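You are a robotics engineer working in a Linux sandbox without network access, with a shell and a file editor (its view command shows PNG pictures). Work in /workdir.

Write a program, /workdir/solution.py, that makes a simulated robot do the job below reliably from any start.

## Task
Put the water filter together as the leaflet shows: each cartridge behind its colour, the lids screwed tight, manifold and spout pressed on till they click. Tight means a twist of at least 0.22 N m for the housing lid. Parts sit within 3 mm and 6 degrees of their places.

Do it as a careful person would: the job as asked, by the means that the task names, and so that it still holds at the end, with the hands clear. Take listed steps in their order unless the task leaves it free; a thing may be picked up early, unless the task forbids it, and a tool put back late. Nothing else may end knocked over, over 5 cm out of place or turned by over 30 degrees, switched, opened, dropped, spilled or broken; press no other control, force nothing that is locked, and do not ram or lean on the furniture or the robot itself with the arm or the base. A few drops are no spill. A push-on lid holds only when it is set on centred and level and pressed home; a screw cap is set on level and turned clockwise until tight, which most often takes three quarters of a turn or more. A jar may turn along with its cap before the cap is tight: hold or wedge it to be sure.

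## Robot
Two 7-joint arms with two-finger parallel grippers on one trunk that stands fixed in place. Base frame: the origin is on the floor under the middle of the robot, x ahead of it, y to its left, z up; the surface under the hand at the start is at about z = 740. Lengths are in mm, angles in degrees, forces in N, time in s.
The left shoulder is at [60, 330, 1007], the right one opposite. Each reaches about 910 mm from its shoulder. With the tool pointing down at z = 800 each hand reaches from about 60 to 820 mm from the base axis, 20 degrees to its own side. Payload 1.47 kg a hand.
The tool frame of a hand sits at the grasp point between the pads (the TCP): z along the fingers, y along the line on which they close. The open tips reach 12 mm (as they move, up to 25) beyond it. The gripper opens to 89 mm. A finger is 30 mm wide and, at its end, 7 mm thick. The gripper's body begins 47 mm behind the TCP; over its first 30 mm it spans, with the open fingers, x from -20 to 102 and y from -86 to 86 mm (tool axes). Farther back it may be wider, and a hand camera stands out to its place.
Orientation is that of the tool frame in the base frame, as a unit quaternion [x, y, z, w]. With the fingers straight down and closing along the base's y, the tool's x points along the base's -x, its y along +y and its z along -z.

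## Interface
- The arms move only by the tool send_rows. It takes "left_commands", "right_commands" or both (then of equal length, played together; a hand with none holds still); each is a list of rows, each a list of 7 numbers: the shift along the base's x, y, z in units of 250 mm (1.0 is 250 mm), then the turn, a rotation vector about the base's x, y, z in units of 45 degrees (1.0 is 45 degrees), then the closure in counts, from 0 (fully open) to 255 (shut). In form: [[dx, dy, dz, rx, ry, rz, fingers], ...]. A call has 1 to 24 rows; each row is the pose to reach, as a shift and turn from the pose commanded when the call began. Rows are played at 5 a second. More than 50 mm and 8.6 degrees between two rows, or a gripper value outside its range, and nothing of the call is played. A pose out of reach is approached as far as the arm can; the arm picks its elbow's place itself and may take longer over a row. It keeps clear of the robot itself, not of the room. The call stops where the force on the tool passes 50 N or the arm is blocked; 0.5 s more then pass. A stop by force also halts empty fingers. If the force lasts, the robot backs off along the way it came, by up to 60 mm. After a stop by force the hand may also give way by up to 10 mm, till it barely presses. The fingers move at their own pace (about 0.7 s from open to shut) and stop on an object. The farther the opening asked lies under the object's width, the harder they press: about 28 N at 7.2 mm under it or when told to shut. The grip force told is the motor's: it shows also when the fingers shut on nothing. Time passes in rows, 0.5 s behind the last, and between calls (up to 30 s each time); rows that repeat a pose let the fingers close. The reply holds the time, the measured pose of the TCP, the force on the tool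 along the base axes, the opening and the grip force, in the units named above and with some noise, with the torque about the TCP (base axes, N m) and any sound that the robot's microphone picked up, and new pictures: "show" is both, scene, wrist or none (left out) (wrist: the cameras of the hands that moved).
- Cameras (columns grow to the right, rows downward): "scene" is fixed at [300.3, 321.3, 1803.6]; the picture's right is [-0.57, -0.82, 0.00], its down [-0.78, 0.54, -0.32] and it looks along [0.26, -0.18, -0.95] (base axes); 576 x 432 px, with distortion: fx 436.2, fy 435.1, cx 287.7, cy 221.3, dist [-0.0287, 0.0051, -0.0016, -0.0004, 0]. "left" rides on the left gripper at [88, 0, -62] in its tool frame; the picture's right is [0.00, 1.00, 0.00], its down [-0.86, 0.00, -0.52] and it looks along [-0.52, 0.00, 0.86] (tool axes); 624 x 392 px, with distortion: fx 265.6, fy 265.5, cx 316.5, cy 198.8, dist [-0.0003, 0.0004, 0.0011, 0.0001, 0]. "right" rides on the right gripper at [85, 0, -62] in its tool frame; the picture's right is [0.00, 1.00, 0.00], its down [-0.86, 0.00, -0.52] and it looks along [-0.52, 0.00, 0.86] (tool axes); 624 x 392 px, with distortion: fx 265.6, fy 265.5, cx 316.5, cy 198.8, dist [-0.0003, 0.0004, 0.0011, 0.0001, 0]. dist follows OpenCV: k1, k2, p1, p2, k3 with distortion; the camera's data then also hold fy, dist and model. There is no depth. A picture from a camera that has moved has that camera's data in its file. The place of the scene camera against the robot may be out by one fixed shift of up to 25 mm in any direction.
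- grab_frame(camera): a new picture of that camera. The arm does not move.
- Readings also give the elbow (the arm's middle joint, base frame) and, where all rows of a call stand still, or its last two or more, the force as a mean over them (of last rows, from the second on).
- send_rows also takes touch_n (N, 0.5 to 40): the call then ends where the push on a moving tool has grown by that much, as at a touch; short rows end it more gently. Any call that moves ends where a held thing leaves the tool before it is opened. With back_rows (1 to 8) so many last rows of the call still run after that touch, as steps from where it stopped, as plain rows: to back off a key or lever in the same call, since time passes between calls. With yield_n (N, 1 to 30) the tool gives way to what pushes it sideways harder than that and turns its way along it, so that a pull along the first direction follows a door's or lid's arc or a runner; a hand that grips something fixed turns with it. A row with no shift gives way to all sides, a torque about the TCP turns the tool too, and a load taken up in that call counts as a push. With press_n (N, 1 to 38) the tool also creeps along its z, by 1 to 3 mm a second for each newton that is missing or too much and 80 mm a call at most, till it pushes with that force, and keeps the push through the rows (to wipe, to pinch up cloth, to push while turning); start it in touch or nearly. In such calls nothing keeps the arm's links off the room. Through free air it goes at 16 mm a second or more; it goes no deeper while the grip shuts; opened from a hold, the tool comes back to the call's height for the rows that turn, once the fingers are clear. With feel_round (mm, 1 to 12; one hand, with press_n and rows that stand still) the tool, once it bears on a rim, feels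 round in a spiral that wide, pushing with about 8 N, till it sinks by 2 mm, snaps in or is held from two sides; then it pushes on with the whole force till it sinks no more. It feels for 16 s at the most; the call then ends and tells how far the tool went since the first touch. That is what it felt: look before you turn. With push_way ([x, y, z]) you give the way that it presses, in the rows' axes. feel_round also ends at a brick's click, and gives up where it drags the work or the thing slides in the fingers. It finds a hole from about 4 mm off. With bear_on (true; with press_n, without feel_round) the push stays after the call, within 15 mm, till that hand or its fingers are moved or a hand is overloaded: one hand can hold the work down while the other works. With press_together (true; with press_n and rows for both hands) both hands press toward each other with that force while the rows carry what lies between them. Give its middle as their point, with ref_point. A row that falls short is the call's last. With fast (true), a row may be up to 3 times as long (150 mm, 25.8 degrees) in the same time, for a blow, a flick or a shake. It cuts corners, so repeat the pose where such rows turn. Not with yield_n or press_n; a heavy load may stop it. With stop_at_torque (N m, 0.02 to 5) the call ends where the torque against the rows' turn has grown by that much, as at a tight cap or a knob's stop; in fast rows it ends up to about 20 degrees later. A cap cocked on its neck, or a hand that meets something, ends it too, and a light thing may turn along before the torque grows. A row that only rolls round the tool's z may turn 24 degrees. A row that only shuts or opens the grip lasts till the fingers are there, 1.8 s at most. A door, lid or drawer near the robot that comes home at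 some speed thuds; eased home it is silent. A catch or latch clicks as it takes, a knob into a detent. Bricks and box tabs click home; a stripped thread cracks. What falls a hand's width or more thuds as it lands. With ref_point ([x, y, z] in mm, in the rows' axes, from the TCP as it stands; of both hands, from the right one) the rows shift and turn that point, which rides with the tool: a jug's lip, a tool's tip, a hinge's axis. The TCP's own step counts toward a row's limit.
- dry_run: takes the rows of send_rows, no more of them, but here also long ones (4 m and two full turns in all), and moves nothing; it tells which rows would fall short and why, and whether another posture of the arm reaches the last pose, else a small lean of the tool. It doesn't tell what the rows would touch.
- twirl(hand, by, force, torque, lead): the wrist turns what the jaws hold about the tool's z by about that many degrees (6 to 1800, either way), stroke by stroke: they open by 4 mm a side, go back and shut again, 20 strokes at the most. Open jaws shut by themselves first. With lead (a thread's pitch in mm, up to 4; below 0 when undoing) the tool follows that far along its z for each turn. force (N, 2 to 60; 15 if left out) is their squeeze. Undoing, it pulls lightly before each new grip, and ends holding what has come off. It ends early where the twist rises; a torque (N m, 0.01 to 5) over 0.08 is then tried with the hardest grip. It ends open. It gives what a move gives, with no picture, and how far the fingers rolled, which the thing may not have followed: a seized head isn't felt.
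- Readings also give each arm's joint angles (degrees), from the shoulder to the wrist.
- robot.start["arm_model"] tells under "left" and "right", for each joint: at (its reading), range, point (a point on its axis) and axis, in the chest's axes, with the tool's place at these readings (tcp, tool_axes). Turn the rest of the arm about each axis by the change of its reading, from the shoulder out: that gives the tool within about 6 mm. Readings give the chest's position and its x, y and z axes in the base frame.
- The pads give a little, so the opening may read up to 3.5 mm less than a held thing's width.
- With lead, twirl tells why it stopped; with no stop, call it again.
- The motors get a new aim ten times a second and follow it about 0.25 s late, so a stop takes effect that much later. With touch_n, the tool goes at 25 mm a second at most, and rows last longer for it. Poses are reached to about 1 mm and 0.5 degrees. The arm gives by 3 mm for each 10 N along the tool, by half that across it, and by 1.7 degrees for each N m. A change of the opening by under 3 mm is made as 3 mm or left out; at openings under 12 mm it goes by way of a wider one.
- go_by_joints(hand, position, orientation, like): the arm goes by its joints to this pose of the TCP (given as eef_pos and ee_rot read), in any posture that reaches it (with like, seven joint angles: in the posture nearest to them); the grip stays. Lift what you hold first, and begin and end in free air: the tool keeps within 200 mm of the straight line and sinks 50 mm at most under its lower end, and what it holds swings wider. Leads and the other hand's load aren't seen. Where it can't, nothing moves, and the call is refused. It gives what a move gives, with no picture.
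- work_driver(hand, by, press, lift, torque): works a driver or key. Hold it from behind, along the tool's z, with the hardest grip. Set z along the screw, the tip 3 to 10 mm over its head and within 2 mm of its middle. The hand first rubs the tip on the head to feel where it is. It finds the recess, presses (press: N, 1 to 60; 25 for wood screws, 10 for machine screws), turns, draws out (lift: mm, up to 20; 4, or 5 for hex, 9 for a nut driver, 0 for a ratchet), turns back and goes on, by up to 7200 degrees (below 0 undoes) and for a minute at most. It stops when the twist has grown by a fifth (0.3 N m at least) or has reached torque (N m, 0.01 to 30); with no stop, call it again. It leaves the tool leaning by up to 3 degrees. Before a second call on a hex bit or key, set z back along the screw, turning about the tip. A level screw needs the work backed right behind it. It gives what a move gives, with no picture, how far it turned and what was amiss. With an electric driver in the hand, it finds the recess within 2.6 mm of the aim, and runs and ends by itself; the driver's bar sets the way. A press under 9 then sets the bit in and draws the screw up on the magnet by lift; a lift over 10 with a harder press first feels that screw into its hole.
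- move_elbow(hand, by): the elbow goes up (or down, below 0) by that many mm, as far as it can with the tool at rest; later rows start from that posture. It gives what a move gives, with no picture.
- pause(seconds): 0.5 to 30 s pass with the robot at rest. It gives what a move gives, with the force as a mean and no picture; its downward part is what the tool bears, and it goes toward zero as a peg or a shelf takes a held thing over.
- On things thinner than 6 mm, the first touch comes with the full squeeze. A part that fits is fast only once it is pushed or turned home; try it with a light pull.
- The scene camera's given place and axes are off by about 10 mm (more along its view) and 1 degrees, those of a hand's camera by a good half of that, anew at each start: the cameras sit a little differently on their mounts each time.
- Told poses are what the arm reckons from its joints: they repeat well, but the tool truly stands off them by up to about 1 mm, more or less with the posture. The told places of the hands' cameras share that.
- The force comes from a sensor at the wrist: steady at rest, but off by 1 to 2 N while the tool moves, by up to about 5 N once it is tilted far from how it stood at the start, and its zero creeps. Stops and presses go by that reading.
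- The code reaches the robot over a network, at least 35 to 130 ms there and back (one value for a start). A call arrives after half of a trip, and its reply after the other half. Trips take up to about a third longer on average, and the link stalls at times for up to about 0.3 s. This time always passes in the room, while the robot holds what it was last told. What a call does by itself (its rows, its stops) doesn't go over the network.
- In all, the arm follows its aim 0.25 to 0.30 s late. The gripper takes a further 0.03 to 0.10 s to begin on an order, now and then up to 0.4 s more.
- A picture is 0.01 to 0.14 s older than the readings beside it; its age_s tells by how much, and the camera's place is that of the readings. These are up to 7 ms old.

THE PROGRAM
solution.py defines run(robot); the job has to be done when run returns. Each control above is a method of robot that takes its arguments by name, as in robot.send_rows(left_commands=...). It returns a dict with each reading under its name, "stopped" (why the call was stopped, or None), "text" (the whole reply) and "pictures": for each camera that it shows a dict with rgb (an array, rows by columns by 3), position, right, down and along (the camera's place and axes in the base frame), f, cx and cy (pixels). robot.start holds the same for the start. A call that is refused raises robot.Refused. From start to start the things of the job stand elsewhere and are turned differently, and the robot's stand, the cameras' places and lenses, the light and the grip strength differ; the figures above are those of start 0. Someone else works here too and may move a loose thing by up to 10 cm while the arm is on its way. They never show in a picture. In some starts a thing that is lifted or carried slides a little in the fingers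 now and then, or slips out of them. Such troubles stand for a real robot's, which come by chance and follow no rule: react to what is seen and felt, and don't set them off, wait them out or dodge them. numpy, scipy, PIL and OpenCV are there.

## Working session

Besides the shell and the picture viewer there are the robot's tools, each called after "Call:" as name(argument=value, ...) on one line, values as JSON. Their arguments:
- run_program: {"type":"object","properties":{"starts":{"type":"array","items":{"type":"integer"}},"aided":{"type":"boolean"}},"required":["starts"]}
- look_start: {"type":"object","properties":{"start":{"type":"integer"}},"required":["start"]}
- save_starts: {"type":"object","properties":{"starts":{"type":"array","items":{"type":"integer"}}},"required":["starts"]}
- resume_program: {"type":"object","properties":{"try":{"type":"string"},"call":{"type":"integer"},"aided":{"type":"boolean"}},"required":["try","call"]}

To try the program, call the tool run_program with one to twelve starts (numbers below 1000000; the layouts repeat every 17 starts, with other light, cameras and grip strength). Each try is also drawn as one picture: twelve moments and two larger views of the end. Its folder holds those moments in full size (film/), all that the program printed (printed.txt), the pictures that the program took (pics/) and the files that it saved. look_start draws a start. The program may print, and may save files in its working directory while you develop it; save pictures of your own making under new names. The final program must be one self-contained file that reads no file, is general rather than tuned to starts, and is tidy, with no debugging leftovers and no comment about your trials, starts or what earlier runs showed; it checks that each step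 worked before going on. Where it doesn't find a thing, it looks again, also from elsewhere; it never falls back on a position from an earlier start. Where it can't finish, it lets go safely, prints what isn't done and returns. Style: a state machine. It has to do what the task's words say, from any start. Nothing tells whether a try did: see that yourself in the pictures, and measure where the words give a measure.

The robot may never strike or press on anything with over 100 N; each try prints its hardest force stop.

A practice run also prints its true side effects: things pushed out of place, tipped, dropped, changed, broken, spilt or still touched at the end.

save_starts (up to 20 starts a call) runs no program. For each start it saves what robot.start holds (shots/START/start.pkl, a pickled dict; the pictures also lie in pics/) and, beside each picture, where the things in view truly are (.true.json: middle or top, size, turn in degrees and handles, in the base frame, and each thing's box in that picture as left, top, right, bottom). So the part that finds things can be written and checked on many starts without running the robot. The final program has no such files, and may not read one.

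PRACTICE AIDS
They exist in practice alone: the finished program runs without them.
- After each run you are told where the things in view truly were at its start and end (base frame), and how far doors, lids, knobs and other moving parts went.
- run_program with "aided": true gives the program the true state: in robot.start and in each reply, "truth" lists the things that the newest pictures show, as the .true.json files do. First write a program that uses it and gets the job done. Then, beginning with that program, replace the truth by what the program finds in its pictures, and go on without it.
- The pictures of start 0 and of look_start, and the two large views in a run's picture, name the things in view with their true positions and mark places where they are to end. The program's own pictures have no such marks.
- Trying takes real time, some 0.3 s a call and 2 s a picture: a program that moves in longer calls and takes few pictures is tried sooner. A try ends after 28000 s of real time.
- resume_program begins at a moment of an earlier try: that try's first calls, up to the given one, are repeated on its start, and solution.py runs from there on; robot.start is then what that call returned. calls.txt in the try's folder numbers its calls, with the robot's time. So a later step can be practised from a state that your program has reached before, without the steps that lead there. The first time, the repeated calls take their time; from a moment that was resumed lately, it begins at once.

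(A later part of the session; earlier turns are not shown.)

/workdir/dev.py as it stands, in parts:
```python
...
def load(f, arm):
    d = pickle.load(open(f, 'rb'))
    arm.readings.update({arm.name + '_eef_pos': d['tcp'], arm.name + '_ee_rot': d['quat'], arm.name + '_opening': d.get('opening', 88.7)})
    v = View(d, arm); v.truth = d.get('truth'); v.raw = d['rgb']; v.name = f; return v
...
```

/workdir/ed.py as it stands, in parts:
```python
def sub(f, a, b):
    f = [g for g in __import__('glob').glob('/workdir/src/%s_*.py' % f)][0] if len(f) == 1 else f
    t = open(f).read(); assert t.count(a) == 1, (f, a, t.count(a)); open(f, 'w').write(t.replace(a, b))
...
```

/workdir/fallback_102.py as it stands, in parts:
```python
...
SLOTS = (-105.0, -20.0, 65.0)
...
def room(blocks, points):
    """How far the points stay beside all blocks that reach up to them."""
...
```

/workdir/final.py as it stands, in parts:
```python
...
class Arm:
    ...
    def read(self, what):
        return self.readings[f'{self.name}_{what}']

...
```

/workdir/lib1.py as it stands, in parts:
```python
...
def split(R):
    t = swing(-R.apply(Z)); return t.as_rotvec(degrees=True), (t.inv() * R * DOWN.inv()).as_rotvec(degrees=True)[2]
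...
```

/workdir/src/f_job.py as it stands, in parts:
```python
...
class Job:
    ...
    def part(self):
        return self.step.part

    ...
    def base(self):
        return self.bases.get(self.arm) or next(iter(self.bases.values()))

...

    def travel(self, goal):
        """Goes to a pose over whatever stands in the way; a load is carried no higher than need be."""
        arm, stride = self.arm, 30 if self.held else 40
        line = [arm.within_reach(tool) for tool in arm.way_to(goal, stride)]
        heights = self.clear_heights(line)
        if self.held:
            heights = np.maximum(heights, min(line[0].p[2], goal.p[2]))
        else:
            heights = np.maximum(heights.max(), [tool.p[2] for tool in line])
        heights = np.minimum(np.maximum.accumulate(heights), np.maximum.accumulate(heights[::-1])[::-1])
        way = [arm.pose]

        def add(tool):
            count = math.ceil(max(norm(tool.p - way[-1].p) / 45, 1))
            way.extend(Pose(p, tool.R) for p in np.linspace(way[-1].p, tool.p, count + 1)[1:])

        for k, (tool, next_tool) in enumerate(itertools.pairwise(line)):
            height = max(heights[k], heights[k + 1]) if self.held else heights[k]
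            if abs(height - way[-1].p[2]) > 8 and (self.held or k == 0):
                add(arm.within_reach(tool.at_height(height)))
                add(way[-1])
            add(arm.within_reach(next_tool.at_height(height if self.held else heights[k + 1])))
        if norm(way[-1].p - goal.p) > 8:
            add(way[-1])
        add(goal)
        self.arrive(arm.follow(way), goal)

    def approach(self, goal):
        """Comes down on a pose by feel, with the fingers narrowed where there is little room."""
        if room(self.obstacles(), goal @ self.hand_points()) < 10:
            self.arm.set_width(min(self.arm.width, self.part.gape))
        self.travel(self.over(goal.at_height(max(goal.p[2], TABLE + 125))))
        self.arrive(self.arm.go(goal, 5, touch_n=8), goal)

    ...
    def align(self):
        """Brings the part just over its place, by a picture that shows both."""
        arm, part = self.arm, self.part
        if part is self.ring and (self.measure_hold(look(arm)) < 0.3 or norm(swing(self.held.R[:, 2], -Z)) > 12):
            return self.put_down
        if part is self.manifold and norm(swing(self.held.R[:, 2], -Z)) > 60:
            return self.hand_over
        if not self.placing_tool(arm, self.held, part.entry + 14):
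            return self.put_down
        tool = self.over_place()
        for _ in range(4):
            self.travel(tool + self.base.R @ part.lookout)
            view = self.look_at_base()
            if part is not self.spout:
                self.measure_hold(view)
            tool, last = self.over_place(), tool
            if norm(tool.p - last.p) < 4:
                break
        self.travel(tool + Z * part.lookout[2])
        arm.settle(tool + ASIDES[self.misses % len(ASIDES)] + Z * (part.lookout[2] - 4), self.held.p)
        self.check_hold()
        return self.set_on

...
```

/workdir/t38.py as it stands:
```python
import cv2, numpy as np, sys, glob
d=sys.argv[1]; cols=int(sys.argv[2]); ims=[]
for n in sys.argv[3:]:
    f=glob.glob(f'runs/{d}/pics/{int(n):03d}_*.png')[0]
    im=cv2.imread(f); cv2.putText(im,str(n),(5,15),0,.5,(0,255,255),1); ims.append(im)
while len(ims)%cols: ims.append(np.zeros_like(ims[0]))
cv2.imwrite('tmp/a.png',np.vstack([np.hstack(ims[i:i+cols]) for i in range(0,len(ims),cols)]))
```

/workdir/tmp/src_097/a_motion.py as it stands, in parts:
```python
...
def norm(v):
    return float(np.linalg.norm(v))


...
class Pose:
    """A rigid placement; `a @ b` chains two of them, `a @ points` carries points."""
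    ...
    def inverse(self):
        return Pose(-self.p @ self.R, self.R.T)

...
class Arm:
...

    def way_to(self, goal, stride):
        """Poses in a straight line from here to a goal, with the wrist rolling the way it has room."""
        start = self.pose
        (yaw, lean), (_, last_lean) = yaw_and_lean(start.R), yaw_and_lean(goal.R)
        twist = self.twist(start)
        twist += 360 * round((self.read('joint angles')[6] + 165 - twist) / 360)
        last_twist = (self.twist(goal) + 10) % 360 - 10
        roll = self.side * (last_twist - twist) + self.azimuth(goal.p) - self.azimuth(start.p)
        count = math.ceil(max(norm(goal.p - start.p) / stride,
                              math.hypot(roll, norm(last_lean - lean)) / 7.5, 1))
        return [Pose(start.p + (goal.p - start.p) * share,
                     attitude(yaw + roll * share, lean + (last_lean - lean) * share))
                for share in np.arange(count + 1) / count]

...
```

```bash
cd /workdir && d=runs/103_start142; grep -n twirl $d/calls.txt; ls $d/pics | grep png | tr '\n' ' ' | cut -c700-; echo; ls $d/film
```

```text
324:324 625.5 s twirl
337:337 662.1 s twirl
374:374 786.0 s twirl
259_left.png 261_left.png 263_left.png 266_left.png 268_left.png 271_left.png 275_left.png 278_left.png 280_left.png 282_left.png 290_left.png 292_left.png 295_left.png 309_left.png 311_left.png 321_left.png 323_left.png 338_left.png 340_left.png 342_left.png 345_left.png 359_left.png 361_left.png 376_left.png 378_left.png 391_left.png 393_left.png 398_right.png 401_right.png 415_right.png 429_right.png 431_right.png 435_right.png 438_right.png 455_left.png 457_left.png 459_left.png 461_left.png 465_right.png 467_right.png 470_right.png 472_right.png 477_left.png 479_left.png 481_left.png 483_left.png 485_left.png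 487_left.png 492_left.png 494_left.png 496_left.png 498_left.png 502_right.png 504_right.png 506_right.png 508_right.png 514_left.png 516_left.png 518_left.png 520_left.png 522_left.png 524_left.png 528_left.png 530_left.png 532_left.png 535_left.png 537_left.png 539_left.png 541_left.png 543_left.png 545_left.png 547_left.png 551_right.png 553_right.png 555_right.png 557_right.png 563_left.png 565_left.png 567_left.png 569_left.png 571_left.png 573_left.png 577_left.png 579_left.png 581_left.png 584_left.png 588_right.png 590_right.png 592_right.png 594_right.png 599_left.png 601_left.png 603_left.png 605_left.png 608_left.png 610_left.png 614_left.png 616_left.png 618_left.png 620_left.png 624_right.png 627_right.png 629_right.png 631_right.png 636_left.png 638_left.png 640_left.png 642_left.png 644_left.png 646_left.png 650_left.png 652_left.png 655_left.png 657_left.png 659_left.png 661_left.png 663_left.png 665_left.png 667_left.png 669_left.png 673_right.png 675_right.png 677_right.png 679_right.png 684_left.png 686_left.png 689_left.png 691_left.png 693_left.png 695_left.png 

00_0s.png
01_49s.png
02_85s.png
03_137s.png
04_190s.png
05_296s.png
06_431s.png
07_662s.png
08_830s.png
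09_1034s.png
10_1210s.png
11_1449s.png
```

```bash
cd /workdir && cat devrun.py
```

```text
# dev wrapper: logs states, saves views with truth
import sys, pickle, time
sys.path.insert(0, '/workdir')
import src.f_job as J, src.b_vision as V
from src.f_job import *
np.set_printoptions(suppress=True, linewidth=200, precision=1)
LOG = open('log.txt', 'w')
def log(*a): print(*a, file=LOG, flush=True)
class Spy:
    def __init__(s, robot): s.r = robot; s.start = robot.start; s.Refused = robot.Refused; s.n = 0; s.truth = None; s.t = 0; s.quiet = 0; s.verbose = False; s.f = 0; s.watch = False
    def __getattr__(s, name):
        f = getattr(s.r, name)
        def g(**kw):
            r = f(**kw); s.n += 1; s.t = r.get('time', s.t)
            if r.get('pictures'): s.truth = r.get('truth')
            if r.get('heard'): log(f'   #{s.n} heard', r['heard'], s.f)
            s.f = (r.get('left_ft_force'), r.get('right_ft_force'))
            if s.watch and name in ('send_rows', 'go_by_joints'):
                T = s.r.grab_frame(camera='scene').get('truth') or []; log('      watch', s.n, name, [(t['name'][-8:], t['centre'], t['yaw']) for t in T if 'base' in t['name'] or 'manif' in t['name']], r['left_eef_pos'], r['left_joint angles'], r['right_eef_pos'], r['right_joint angles'])
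            if s.verbose and name == 'send_rows':
                h = 'left' if 'left_commands' in kw else 'right'; log('      ', s.n, r[h + '_eef_pos'], r[h + '_ft_force'], r[h + '_opening'], r[h + '_joint angles'], 'yaw %.1f' % yaw_and_lean(Rotation.from_quat(r[h + '_ee_rot']).as_matrix())[0], yaw_and_lean(Rotation.from_quat(r[h + '_ee_rot']).as_matrix())[1], r[h + '_ft_torque'], (r['stopped'] or '')[:50])
            if 'feel_round' in kw: log('   felt', {k: v for k, v in r.items() if not k.startswith(('left', 'right', 'chest', 'pict', 'text', 'truth'))})
            if r['stopped'] and 'touch_n' not in kw: log(f'   #{s.n} {name} stopped:', r['stopped'][:110], r.get('fingers rolled', ''))
            for h in ('left', 'right'):
                j = r.get(h + '_joint angles')
                if j is not None and abs(j[2]) > 70 and s.n > s.quiet: s.quiet = s.n + 30; log(f'   #{s.n} posture', h, j)
            if 'out of reach' in r['text'] and name != 'move_elbow': log(f'   #{s.n} short', r['text'][max(0, r['text'].find('out of reach') - 80):][:200].replace('\n', ' '))
            return r
        return g
def tru(job, p, dz=0):
    T = job.left.robot.truth
    key = {'white cartridge': 'sediment', 'black cartridge': 'carbon', 'orange cartridge': 'mineral', 'lid': 'housing lid'}.get(job.part.name, job.part.name)
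    T = [t for t in T or [] if key in t['name']]
    if not T: return ''
    c = p @ {'Cartridge': [0, 0, 50], 'Ring': [0, 0, 0], 'Lid': [0, 0, 26.5], 'Manifold': [0, 0, 21], 'Spout': [33, 0, 49.3]}[type(job.part).__name__]
    t = min(T, key=lambda t: norm(c - t['centre']))
    return f"err {c - t['centre']} tilt {p.tilt:.1f}/{t['tilt']}"
def save(job, n):
    arms = {a.name: (a.camera, a.white, a.width) for a in (job.left, job.right)}
    pickle.dump(dict(arms=arms, arm=job.arm.name, parked=[a.name for a in job.parked], bases={a.name: b for a, b in job.bases.items()}, trays={a.name: b for a, b in job.trays.items()},
        loose={p.name: v for p, v in job.loose.items()}, held=job.held, chosen=job.chosen, done=[s.done for s in job.steps], step=job.steps.index(job.step) if job.step in job.steps else 0, stepid=str(job.step), leaflet=job.leaflet, dones={str(s): s.done for s in job.steps}, now=job.now,
        readings={k: v for k, v in job.left.readings.items() if k.startswith(('left_', 'right_'))}), open(f'j{n:04d}_{job.now}.pk', 'wb'))
def restore(job, f, readings=False):
    d = pickle.load(open(f, 'rb')); A = {'left': job.left, 'right': job.right}
    for n, (c, w, wd) in d['arms'].items(): A[n].camera, A[n].white, A[n].width = c, w, wd
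    job.arm = A[d['arm']]; job.parked = {A[n] for n in d['parked']}; job.bases = {A[n]: b for n, b in d['bases'].items()}; job.trays = {A[n]: b for n, b in d['trays'].items()}
    for p in job.loose: job.loose[p] = d['loose'][p.name]
    job.held, job.chosen = d['held'], d['chosen']
    for s, x in zip(job.steps, d['done']): s.done = x
    job.step = job.steps[d['step']] if d['step'] < len(job.steps) else job.steps[0]; job.leaflet = d.get('leaflet') or (job.bases and job.base @ Pose(195 * Y))
    if 'dones' in d:
        for s in job.steps: s.done = d['dones'].get(str(s), False)
        job.step = ([s for s in job.steps if str(s) == d['stepid']] + [job.step])[0]
    if readings: job.left.readings.update(d['readings'])
    return d['now']
def run(robot, resume=None, state=None, skip=(), stop=None, most=0, verbose=('drag', 'feel_in'), drop=(), goon=False, watch=(), fast=False, shift=None, top=()):
    spy = Spy(robot); job = Job(spy); k = [0]
    rng = np.random.default_rng(int(1000 * abs(robot.start['left_eef_pos'][0]) + sum(p['rgb'].sum() for p in robot.start.get('pictures', {}).values())) % 2 ** 31)
    if drop == 'mix': skip, drop = [((3,4,5,6,7,8,9,10),(0,1,2)), ((3,4,5,6,7,8,9,10),(0,1,2)), ((0,1,2,3,4,5,9,10),(6,7,8)), ((0,1,2,3,4,5),(10,)), ((0,1,2,3,4,5),(10,))][int(rng.integers(5))]
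    todrop = [job.steps[i] for i in drop]; follow = Arm.follow
    def dropping(arm, way, **kw):
        if job.now == 'align' and job.held and job.step in todrop and len(way) > 4:
            todrop.remove(job.step); n = int(rng.integers(2, len(way) - 1)); a = max(0, n - 4)
            if a: follow(arm, way[:a + 1])
            st = way[a]; leg = way[a + 1:n + 2]; c = int((FULLY_OPEN - job.part.gape - 8) / 0.347)
            rows = [[*map(float, (q.p - st.p) / 250), *map(float, turn_vector(q.R @ st.R.T) / 45), 255 if i < len(leg) - 2 else c] for i, q in enumerate(leg)]
            arm.command('send_rows', **{arm.name + '_commands': rows + rows[-1:] * 2}); log('   DROPPED at', arm.pose.p, n, len(way))
            arm.set_width(0); return False
        return follow(arm, way, **kw)
    Arm.follow = dropping
    tops = [job.steps[i] for i in top]; set_on = job.set_on
    def drop_on_top():
        if job.step not in tops: return set_on()
        tops.remove(job.step); arm = job.arm; part = job.part
        x = rng.choice([s for s in SLOTS if (s >= job.step.x if part is job.lid else s <= job.step.x)]) if part is not job.manifold else job.step.x
        r = {job.ring: 14, job.lid: 18}.get(part, 16); a = rng.uniform(0, 360)
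        there = Step(part, x).place(job.base, 0).p + heading(a) * rng.uniform(0.35, 1) * r
        goal = arm.pose + (there - arm.pose @ job.held.p) * [1, 1, 0]
        goal = job.over(goal + Z * (0 if part is not job.manifold else 10)); job.travel(goal); log('   DROPPED on', job.base.inverse() @ (arm.pose @ job.held.p))
        arm.set_width(part.gape + 8); arm.set_width(0) if part is job.ring else None
        job.held, job.lost_at = None, arm.pose @ job.held @ part.centre
        raise Trouble('it slipped out of the fingers')
    job.set_on = drop_on_top
    def look(arm):
        pic = arm.stay(show='wrist')['pictures'][arm.name]; v = View(pic, arm); k[0] += 1
        d = dict(pic); d.update(tcp=arm.pose.p, quat=arm.read('ee_rot'), arm=arm.name, opening=arm.opening, truth=spy.truth, camera=arm.camera, white=arm.white, held=job.held, part=job.part.name, state=job.now, base=job.bases.get(arm), x=job.step.x)
        pickle.dump(d, open(f'v{spy.n:04d}_{job.now}_{job.part.name.split()[0]}.pkl', 'wb')); return v
    J.look = look; J.print = lambda *a: log('   >', *a)
    for name in ('survey', 'find', 'sweep', 'pick', 'align', 'put_down', 'set_on', 'screw', 'press', 'check', 'recover', 'finish', 'level_ring', 'seek', 'drag', 'feel_in', 'regrip', 'lift_off', 'hand_over', 'swivel'):
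        if not hasattr(job, name): continue
        def wrap_(f, name=name):
            def g():
                job.now = name; spy.verbose = name in verbose; spy.watch = name in watch; save(job, spy.n); log(f'#{spy.n} {spy.t:.0f}s {name} [{job.step}]')
                try: nxt = f()
                except Trouble as e: log('   TROUBLE', e, job.arm.name, job.arm.pose.p, job.arm.opening); raise
                a = job.arm
                if name == 'survey': log('  ', {p.name: [q.p.round().tolist() for q in v] for p, v in job.loose.items()}, [t.p for t in job.trays.values()])
                if name == 'find' and job.chosen: log('  ', a.name, job.chosen.p, tru(job, job.chosen))
                if name == 'pick' and job.held: log('   tool', job.shunned[-1].p, 'lean', yaw_and_lean(job.shunned[-1].R)[1], 'twist', round(a.twist(job.shunned[-1])), 'opening', a.opening, 'held', job.held.p)
                if name in ('set_on', 'feel_in') and job.held: log('   foot', a.pose @ job.held.p - job.step.place(job.base, job.part.seat).p)
                if name == 'seek': log('   loose', [(q.p.round().tolist(), round(q.tilt), tru(job, q)) for q in job.loose[job.part]])
                if name == 'check': log('   q', round(job.quality, 2), 'off', job.chosen.p - job.step.place(job.base, job.part.home).p, tru(job, job.chosen), 'high', round(bearing(-job.chosen.R[:, 2]) - job.grip_side) % 360)
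                if name == 'check' and job.part is job.spout: log('   yaw', round(wrap(bearing(job.chosen.R[:, 0]) - bearing(job.step.place(job.base, 0).R[:, 0])), 1), 'base', round(bearing(job.base.R[:, 0]), 1), [(t['name'], t['yaw'], t['centre']) for t in spy.truth or [] if 'spout' in t['name'] or 'base' in t['name'] or 'manif' in t['name']])
                if name == 'align' and job.held: job.grip_side = bearing(a.pose.p - a.pose @ job.held.p)
                if most and spy.n > most: return job.finish
                if stop and stop(job): return job.finish
                return nxt
            return g
        setattr(job, name, wrap_(getattr(job, name)))
    mh = job.measure_hold
    def measure_hold(view):
        h0 = job.held; r = mh(view); h = job.held
        log('   hold', h.p, 'd', h.p - h0.p, turn_vector(h.R @ h0.R.T), 'before', tru(job, view.tool @ h0), 'after', tru(job, view.tool @ h), round(r,2)); return r
    job.measure_hold = measure_hold
    job.steps = [s for i, s in enumerate(job.steps) if i not in skip]
    job.now = ''; job.grip_side = 0
    if robot.start.get('time', 0) > 1:
        import glob
        def dist(f):
            r = pickle.load(open(f, 'rb'))['readings']
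            return sum(norm(np.subtract(r[k], robot.start[k])) for k in ('left_eef_pos', 'right_eef_pos', 'left_joint angles', 'right_joint angles') if k in robot.start)
        resume = min(sorted(glob.glob(f'/workdir/runs/{resume}*/j*.pk')), key=dist); log('resume', resume, dist(resume))
        now = restore(job, resume); job.step.fast = fast; job.bases = {a: b.nudged(np.array(shift or [0.] * 6)) for a, b in job.bases.items()}; job.lost_at = job.arm.pose.p if now == 'seek' else None; first = [getattr(job, state or now)]; sv = job.survey; job.survey = lambda: (first.pop() if first else sv)()
    job.run()
    while goon and any(not s.done for s in job.steps):
        log('   GAVE UP', job.step); job.steps.remove(job.step); job.lost_at = None; job.survey = job.next_step
        job.step = Step(job.part, job.step.x); job.run()
```

```bash
cd /workdir && d=runs/103_start142; sed -n 376,402p $d/calls.txt | tr '\n' ';'; echo; for n in 435 438 455; do python - <<E
import json,glob
f=glob.glob('$d/pics/%03d_*.json'%$n)[0]; j=json.load(open(f)); print($n,{k:j[k] for k in j if k in('position','along','time')})
E
done; python t38.py 103_start142 3 431 435 438 455 457 459
```

```text
376 788.0 s send_rows;377 792.7 s send_rows;378 793.5 s send_rows;379 795.6 s send_rows;380 796.5 s send_rows;381 800.1 s send_rows;382 801.3 s go_by_joints;383 804.1 s send_rows;384 804.9 s send_rows;385 806.0 s send_rows;386 808.1 s send_rows;387 808.9 s send_rows;388 810.1 s send_rows;389 811.0 s send_rows;390 811.8 s send_rows;391 812.6 s send_rows;392 813.4 s send_rows;393 817.0 s send_rows;394 818.8 s send_rows;395 820.0 s send_rows;396 821.8 s send_rows;397 822.6 s send_rows;398 825.6 s send_rows;399 827.2 s send_rows;400 830.2 s send_rows;401 833.9 s send_rows;402 837.8 s send_rows;
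435 {'position': [325.2, -116.7, 958.2], 'along': [0.512, 0.0405, -0.858]}
438 {'position': [324.4, -110.9, 897.3], 'along': [0.5193, 0.0, -0.8547]}
455 {'position': [352.2, 37.0, 1043.2], 'along': [0.5101, -0.077, -0.8566]}
```

View /workdir/tmp/a.png

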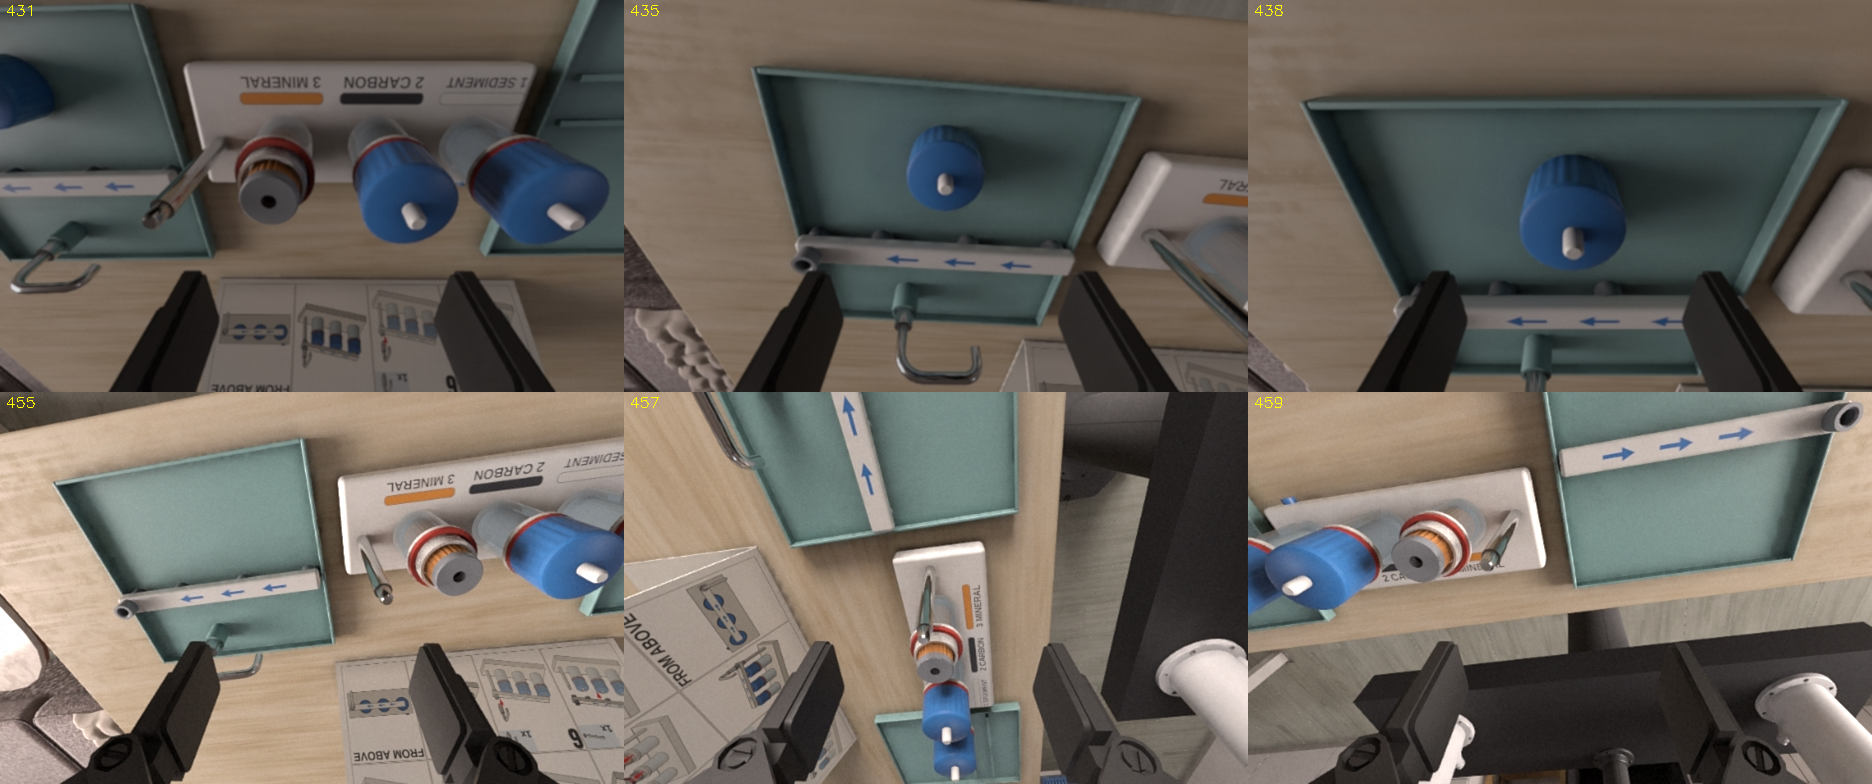

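```bash
cd /workdir && cat > t46.py <<'E'
import glob,re,sys,collections
pat=sys.argv[1] if len(sys.argv)>1 else '*'
C=collections.Counter()
for f in sorted(glob.glob(f'runs/{pat}_start*/log.txt')):
    L=open(f).read().split('\n'); step=''; ev=[]
    for i,l in enumerate(L):
        m=re.match(r'#\d+ \d+s (\w+) \[(.*)\]',l)
        if m: step=m.group(2)
        if 'DROPPED at' in l: ev.append([step,l.strip()[11:],'?'])
        if ev and ev[-1][2]=='?':
            if 'GAVE UP' in l and ev[-1][0] in l: ev[-1][2]='lost'
            elif m and step!=ev[-1][0]: ev[-1][2]='ok'
            elif 'put together' in l: ev[-1][2]='ok'
            elif 'Not done' in l: ev[-1][2]='lost' if ev[-1][0] in l else 'ok'
    for s,w,r in ev:
        k=s.split(' on ')[0].split()[-1]; C[k,r]+=1
        if len(sys.argv)>2 and k==sys.argv[2]: print(f.split('/')[1],s,w,r)
print(sorted(C.items()))
E
python t46.py '0[5-9]*' lid | tail -70
```

```text
083_start90 lid on housing 1 [563.8 295.9 900.5] 17 20 ok
083_start90 lid on housing 2 [565.2 211.7 934.3] 22 26 ok
083_start90 lid on housing 3 [533.7 -11.4 846.3] 2 24 ok
083_start92 lid on housing 1 [573.   56.2 897.8] 24 30 ok
083_start92 lid on housing 2 [ 523.6 -135.5  931.9] 6 17 lost
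083_start92 lid on housing 3 [ 541.8 -155.1  908.2] 5 20 ok
087_start115 lid on housing 1 [569.9  16.9 898.9] 13 22 ok
087_start115 lid on housing 2 [599.   76.2 924. ] 26 29 ok
087_start119 lid on housing 1 [574.   91.7 932.3] 13 24 ok
087_start119 lid on housing 2 [564.5 -93.9 840.6] 4 26 ok
087_start119 lid on housing 3 [570.2  88.4 935. ] 20 24 lost
087_start120 lid on housing 1 [537.9 -34.5 897.7] 15 23 ok
087_start120 lid on housing 2 [577.7  19.4 933.6] 22 26 ok
087_start120 lid on housing 3 [559.3 -91.1 935.7] 13 19 lost
087_start92 lid on housing 1 [564.2  -1.  896.8] 22 30 ok
087_start92 lid on housing 2 [ 521.7 -135.7  932.6] 5 19 ok
[(('cartridge', 'lost'), 2), (('cartridge', 'ok'), 19), (('lid', 'lost'), 3), (('lid', 'ok'), 13), (('manifold', 'lost'), 15), (('manifold', 'ok'), 9), (('spout', 'lost'), 6), (('spout', 'ok'), 5)]
```

```bash
cd /workdir && rm -rf tmp/src_102 && cp -r src tmp/src_102 && cat ed.py && python - <<'E'
from ed import sub
sub('src/a_motion.py', '''    def way_to(self, goal, stride):
        """Poses in a straight line from here to a goal, with the wrist rolling the way it has room."""
        start = self.pose
''', '''    def way_to(self, goal, stride, via=()):
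        """Poses in straight lines from here by some points to a goal, with the wrist rolling the way it has room."""
        start = self.pose
        corners = np.array([start.p, *via, goal.p])
        marks = np.cumsum([0, *(norm(b - a) for a, b in itertools.pairwise(corners))])
''')
sub('src/a_motion.py', '''        count = math.ceil(max(norm(goal.p - start.p) / stride,
                              math.hypot(roll, norm(last_lean - lean)) / 7.5, 1))
        return [Pose(start.p + (goal.p - start.p) * share,
''', '''        count = math.ceil(max(marks[-1] / stride, math.hypot(roll, norm(last_lean - lean)) / 7.5, 1))
        return [Pose([np.interp(share * marks[-1], marks, values) for values in corners.T],
''')
sub('src/f_job.py', '''    def travel(self, goal):''', '''    def travel(self, goal, via=()):''')
sub('src/f_job.py', '''arm.way_to(goal, stride)]''', '''arm.way_to(goal, stride, via)]''')
sub('src/f_job.py', '''            self.travel(tool + self.base.R @ part.lookout)
''', '''            self.travel(tool + self.base.R @ part.lookout, self.back_lane(tool))
''')
sub('src/f_job.py', '''    def approach(self, goal):''', '''    def back_lane(self, goal):
        """Points that bring a load to a housing from behind, away from the other housings and the table's edge."""
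        x, y, _ = self.base.inverse() @ (self.arm.pose @ self.held.p)
        if self.step.x not in SLOTS or abs(x) < 170 and y < 50:
            return []
        return [goal.p + self.base.R @ [along, 85, 0] for along in (np.clip(x, -190, 190) - self.step.x, 0)]

    def approach(self, goal):''')
E
./stub.sh ", drop=(0,1,2,3,4,5,6,7,8), skip=(9,10), goon=True, most=1500"
```

```text
def sub(f, a, b):
    f = [g for g in __import__('glob').glob('/workdir/src/%s_*.py' % f)][0] if len(f) == 1 else f
    t = open(f).read(); assert t.count(a) == 1, (f, a, t.count(a)); open(f, 'w').write(t.replace(a, b))
def cut(f, a, z, b):
    f = [g for g in __import__('glob').glob('/workdir/src/%s_*.py' % f)][0] if len(f) == 1 else f
    t = open(f).read(); assert t.count(a) == 1, (f, a, t.count(a)); i = t.index(a); j = t.index(z, i + 1) if z else len(t); open(f, 'w').write(t[:i] + b + t[j:])
```

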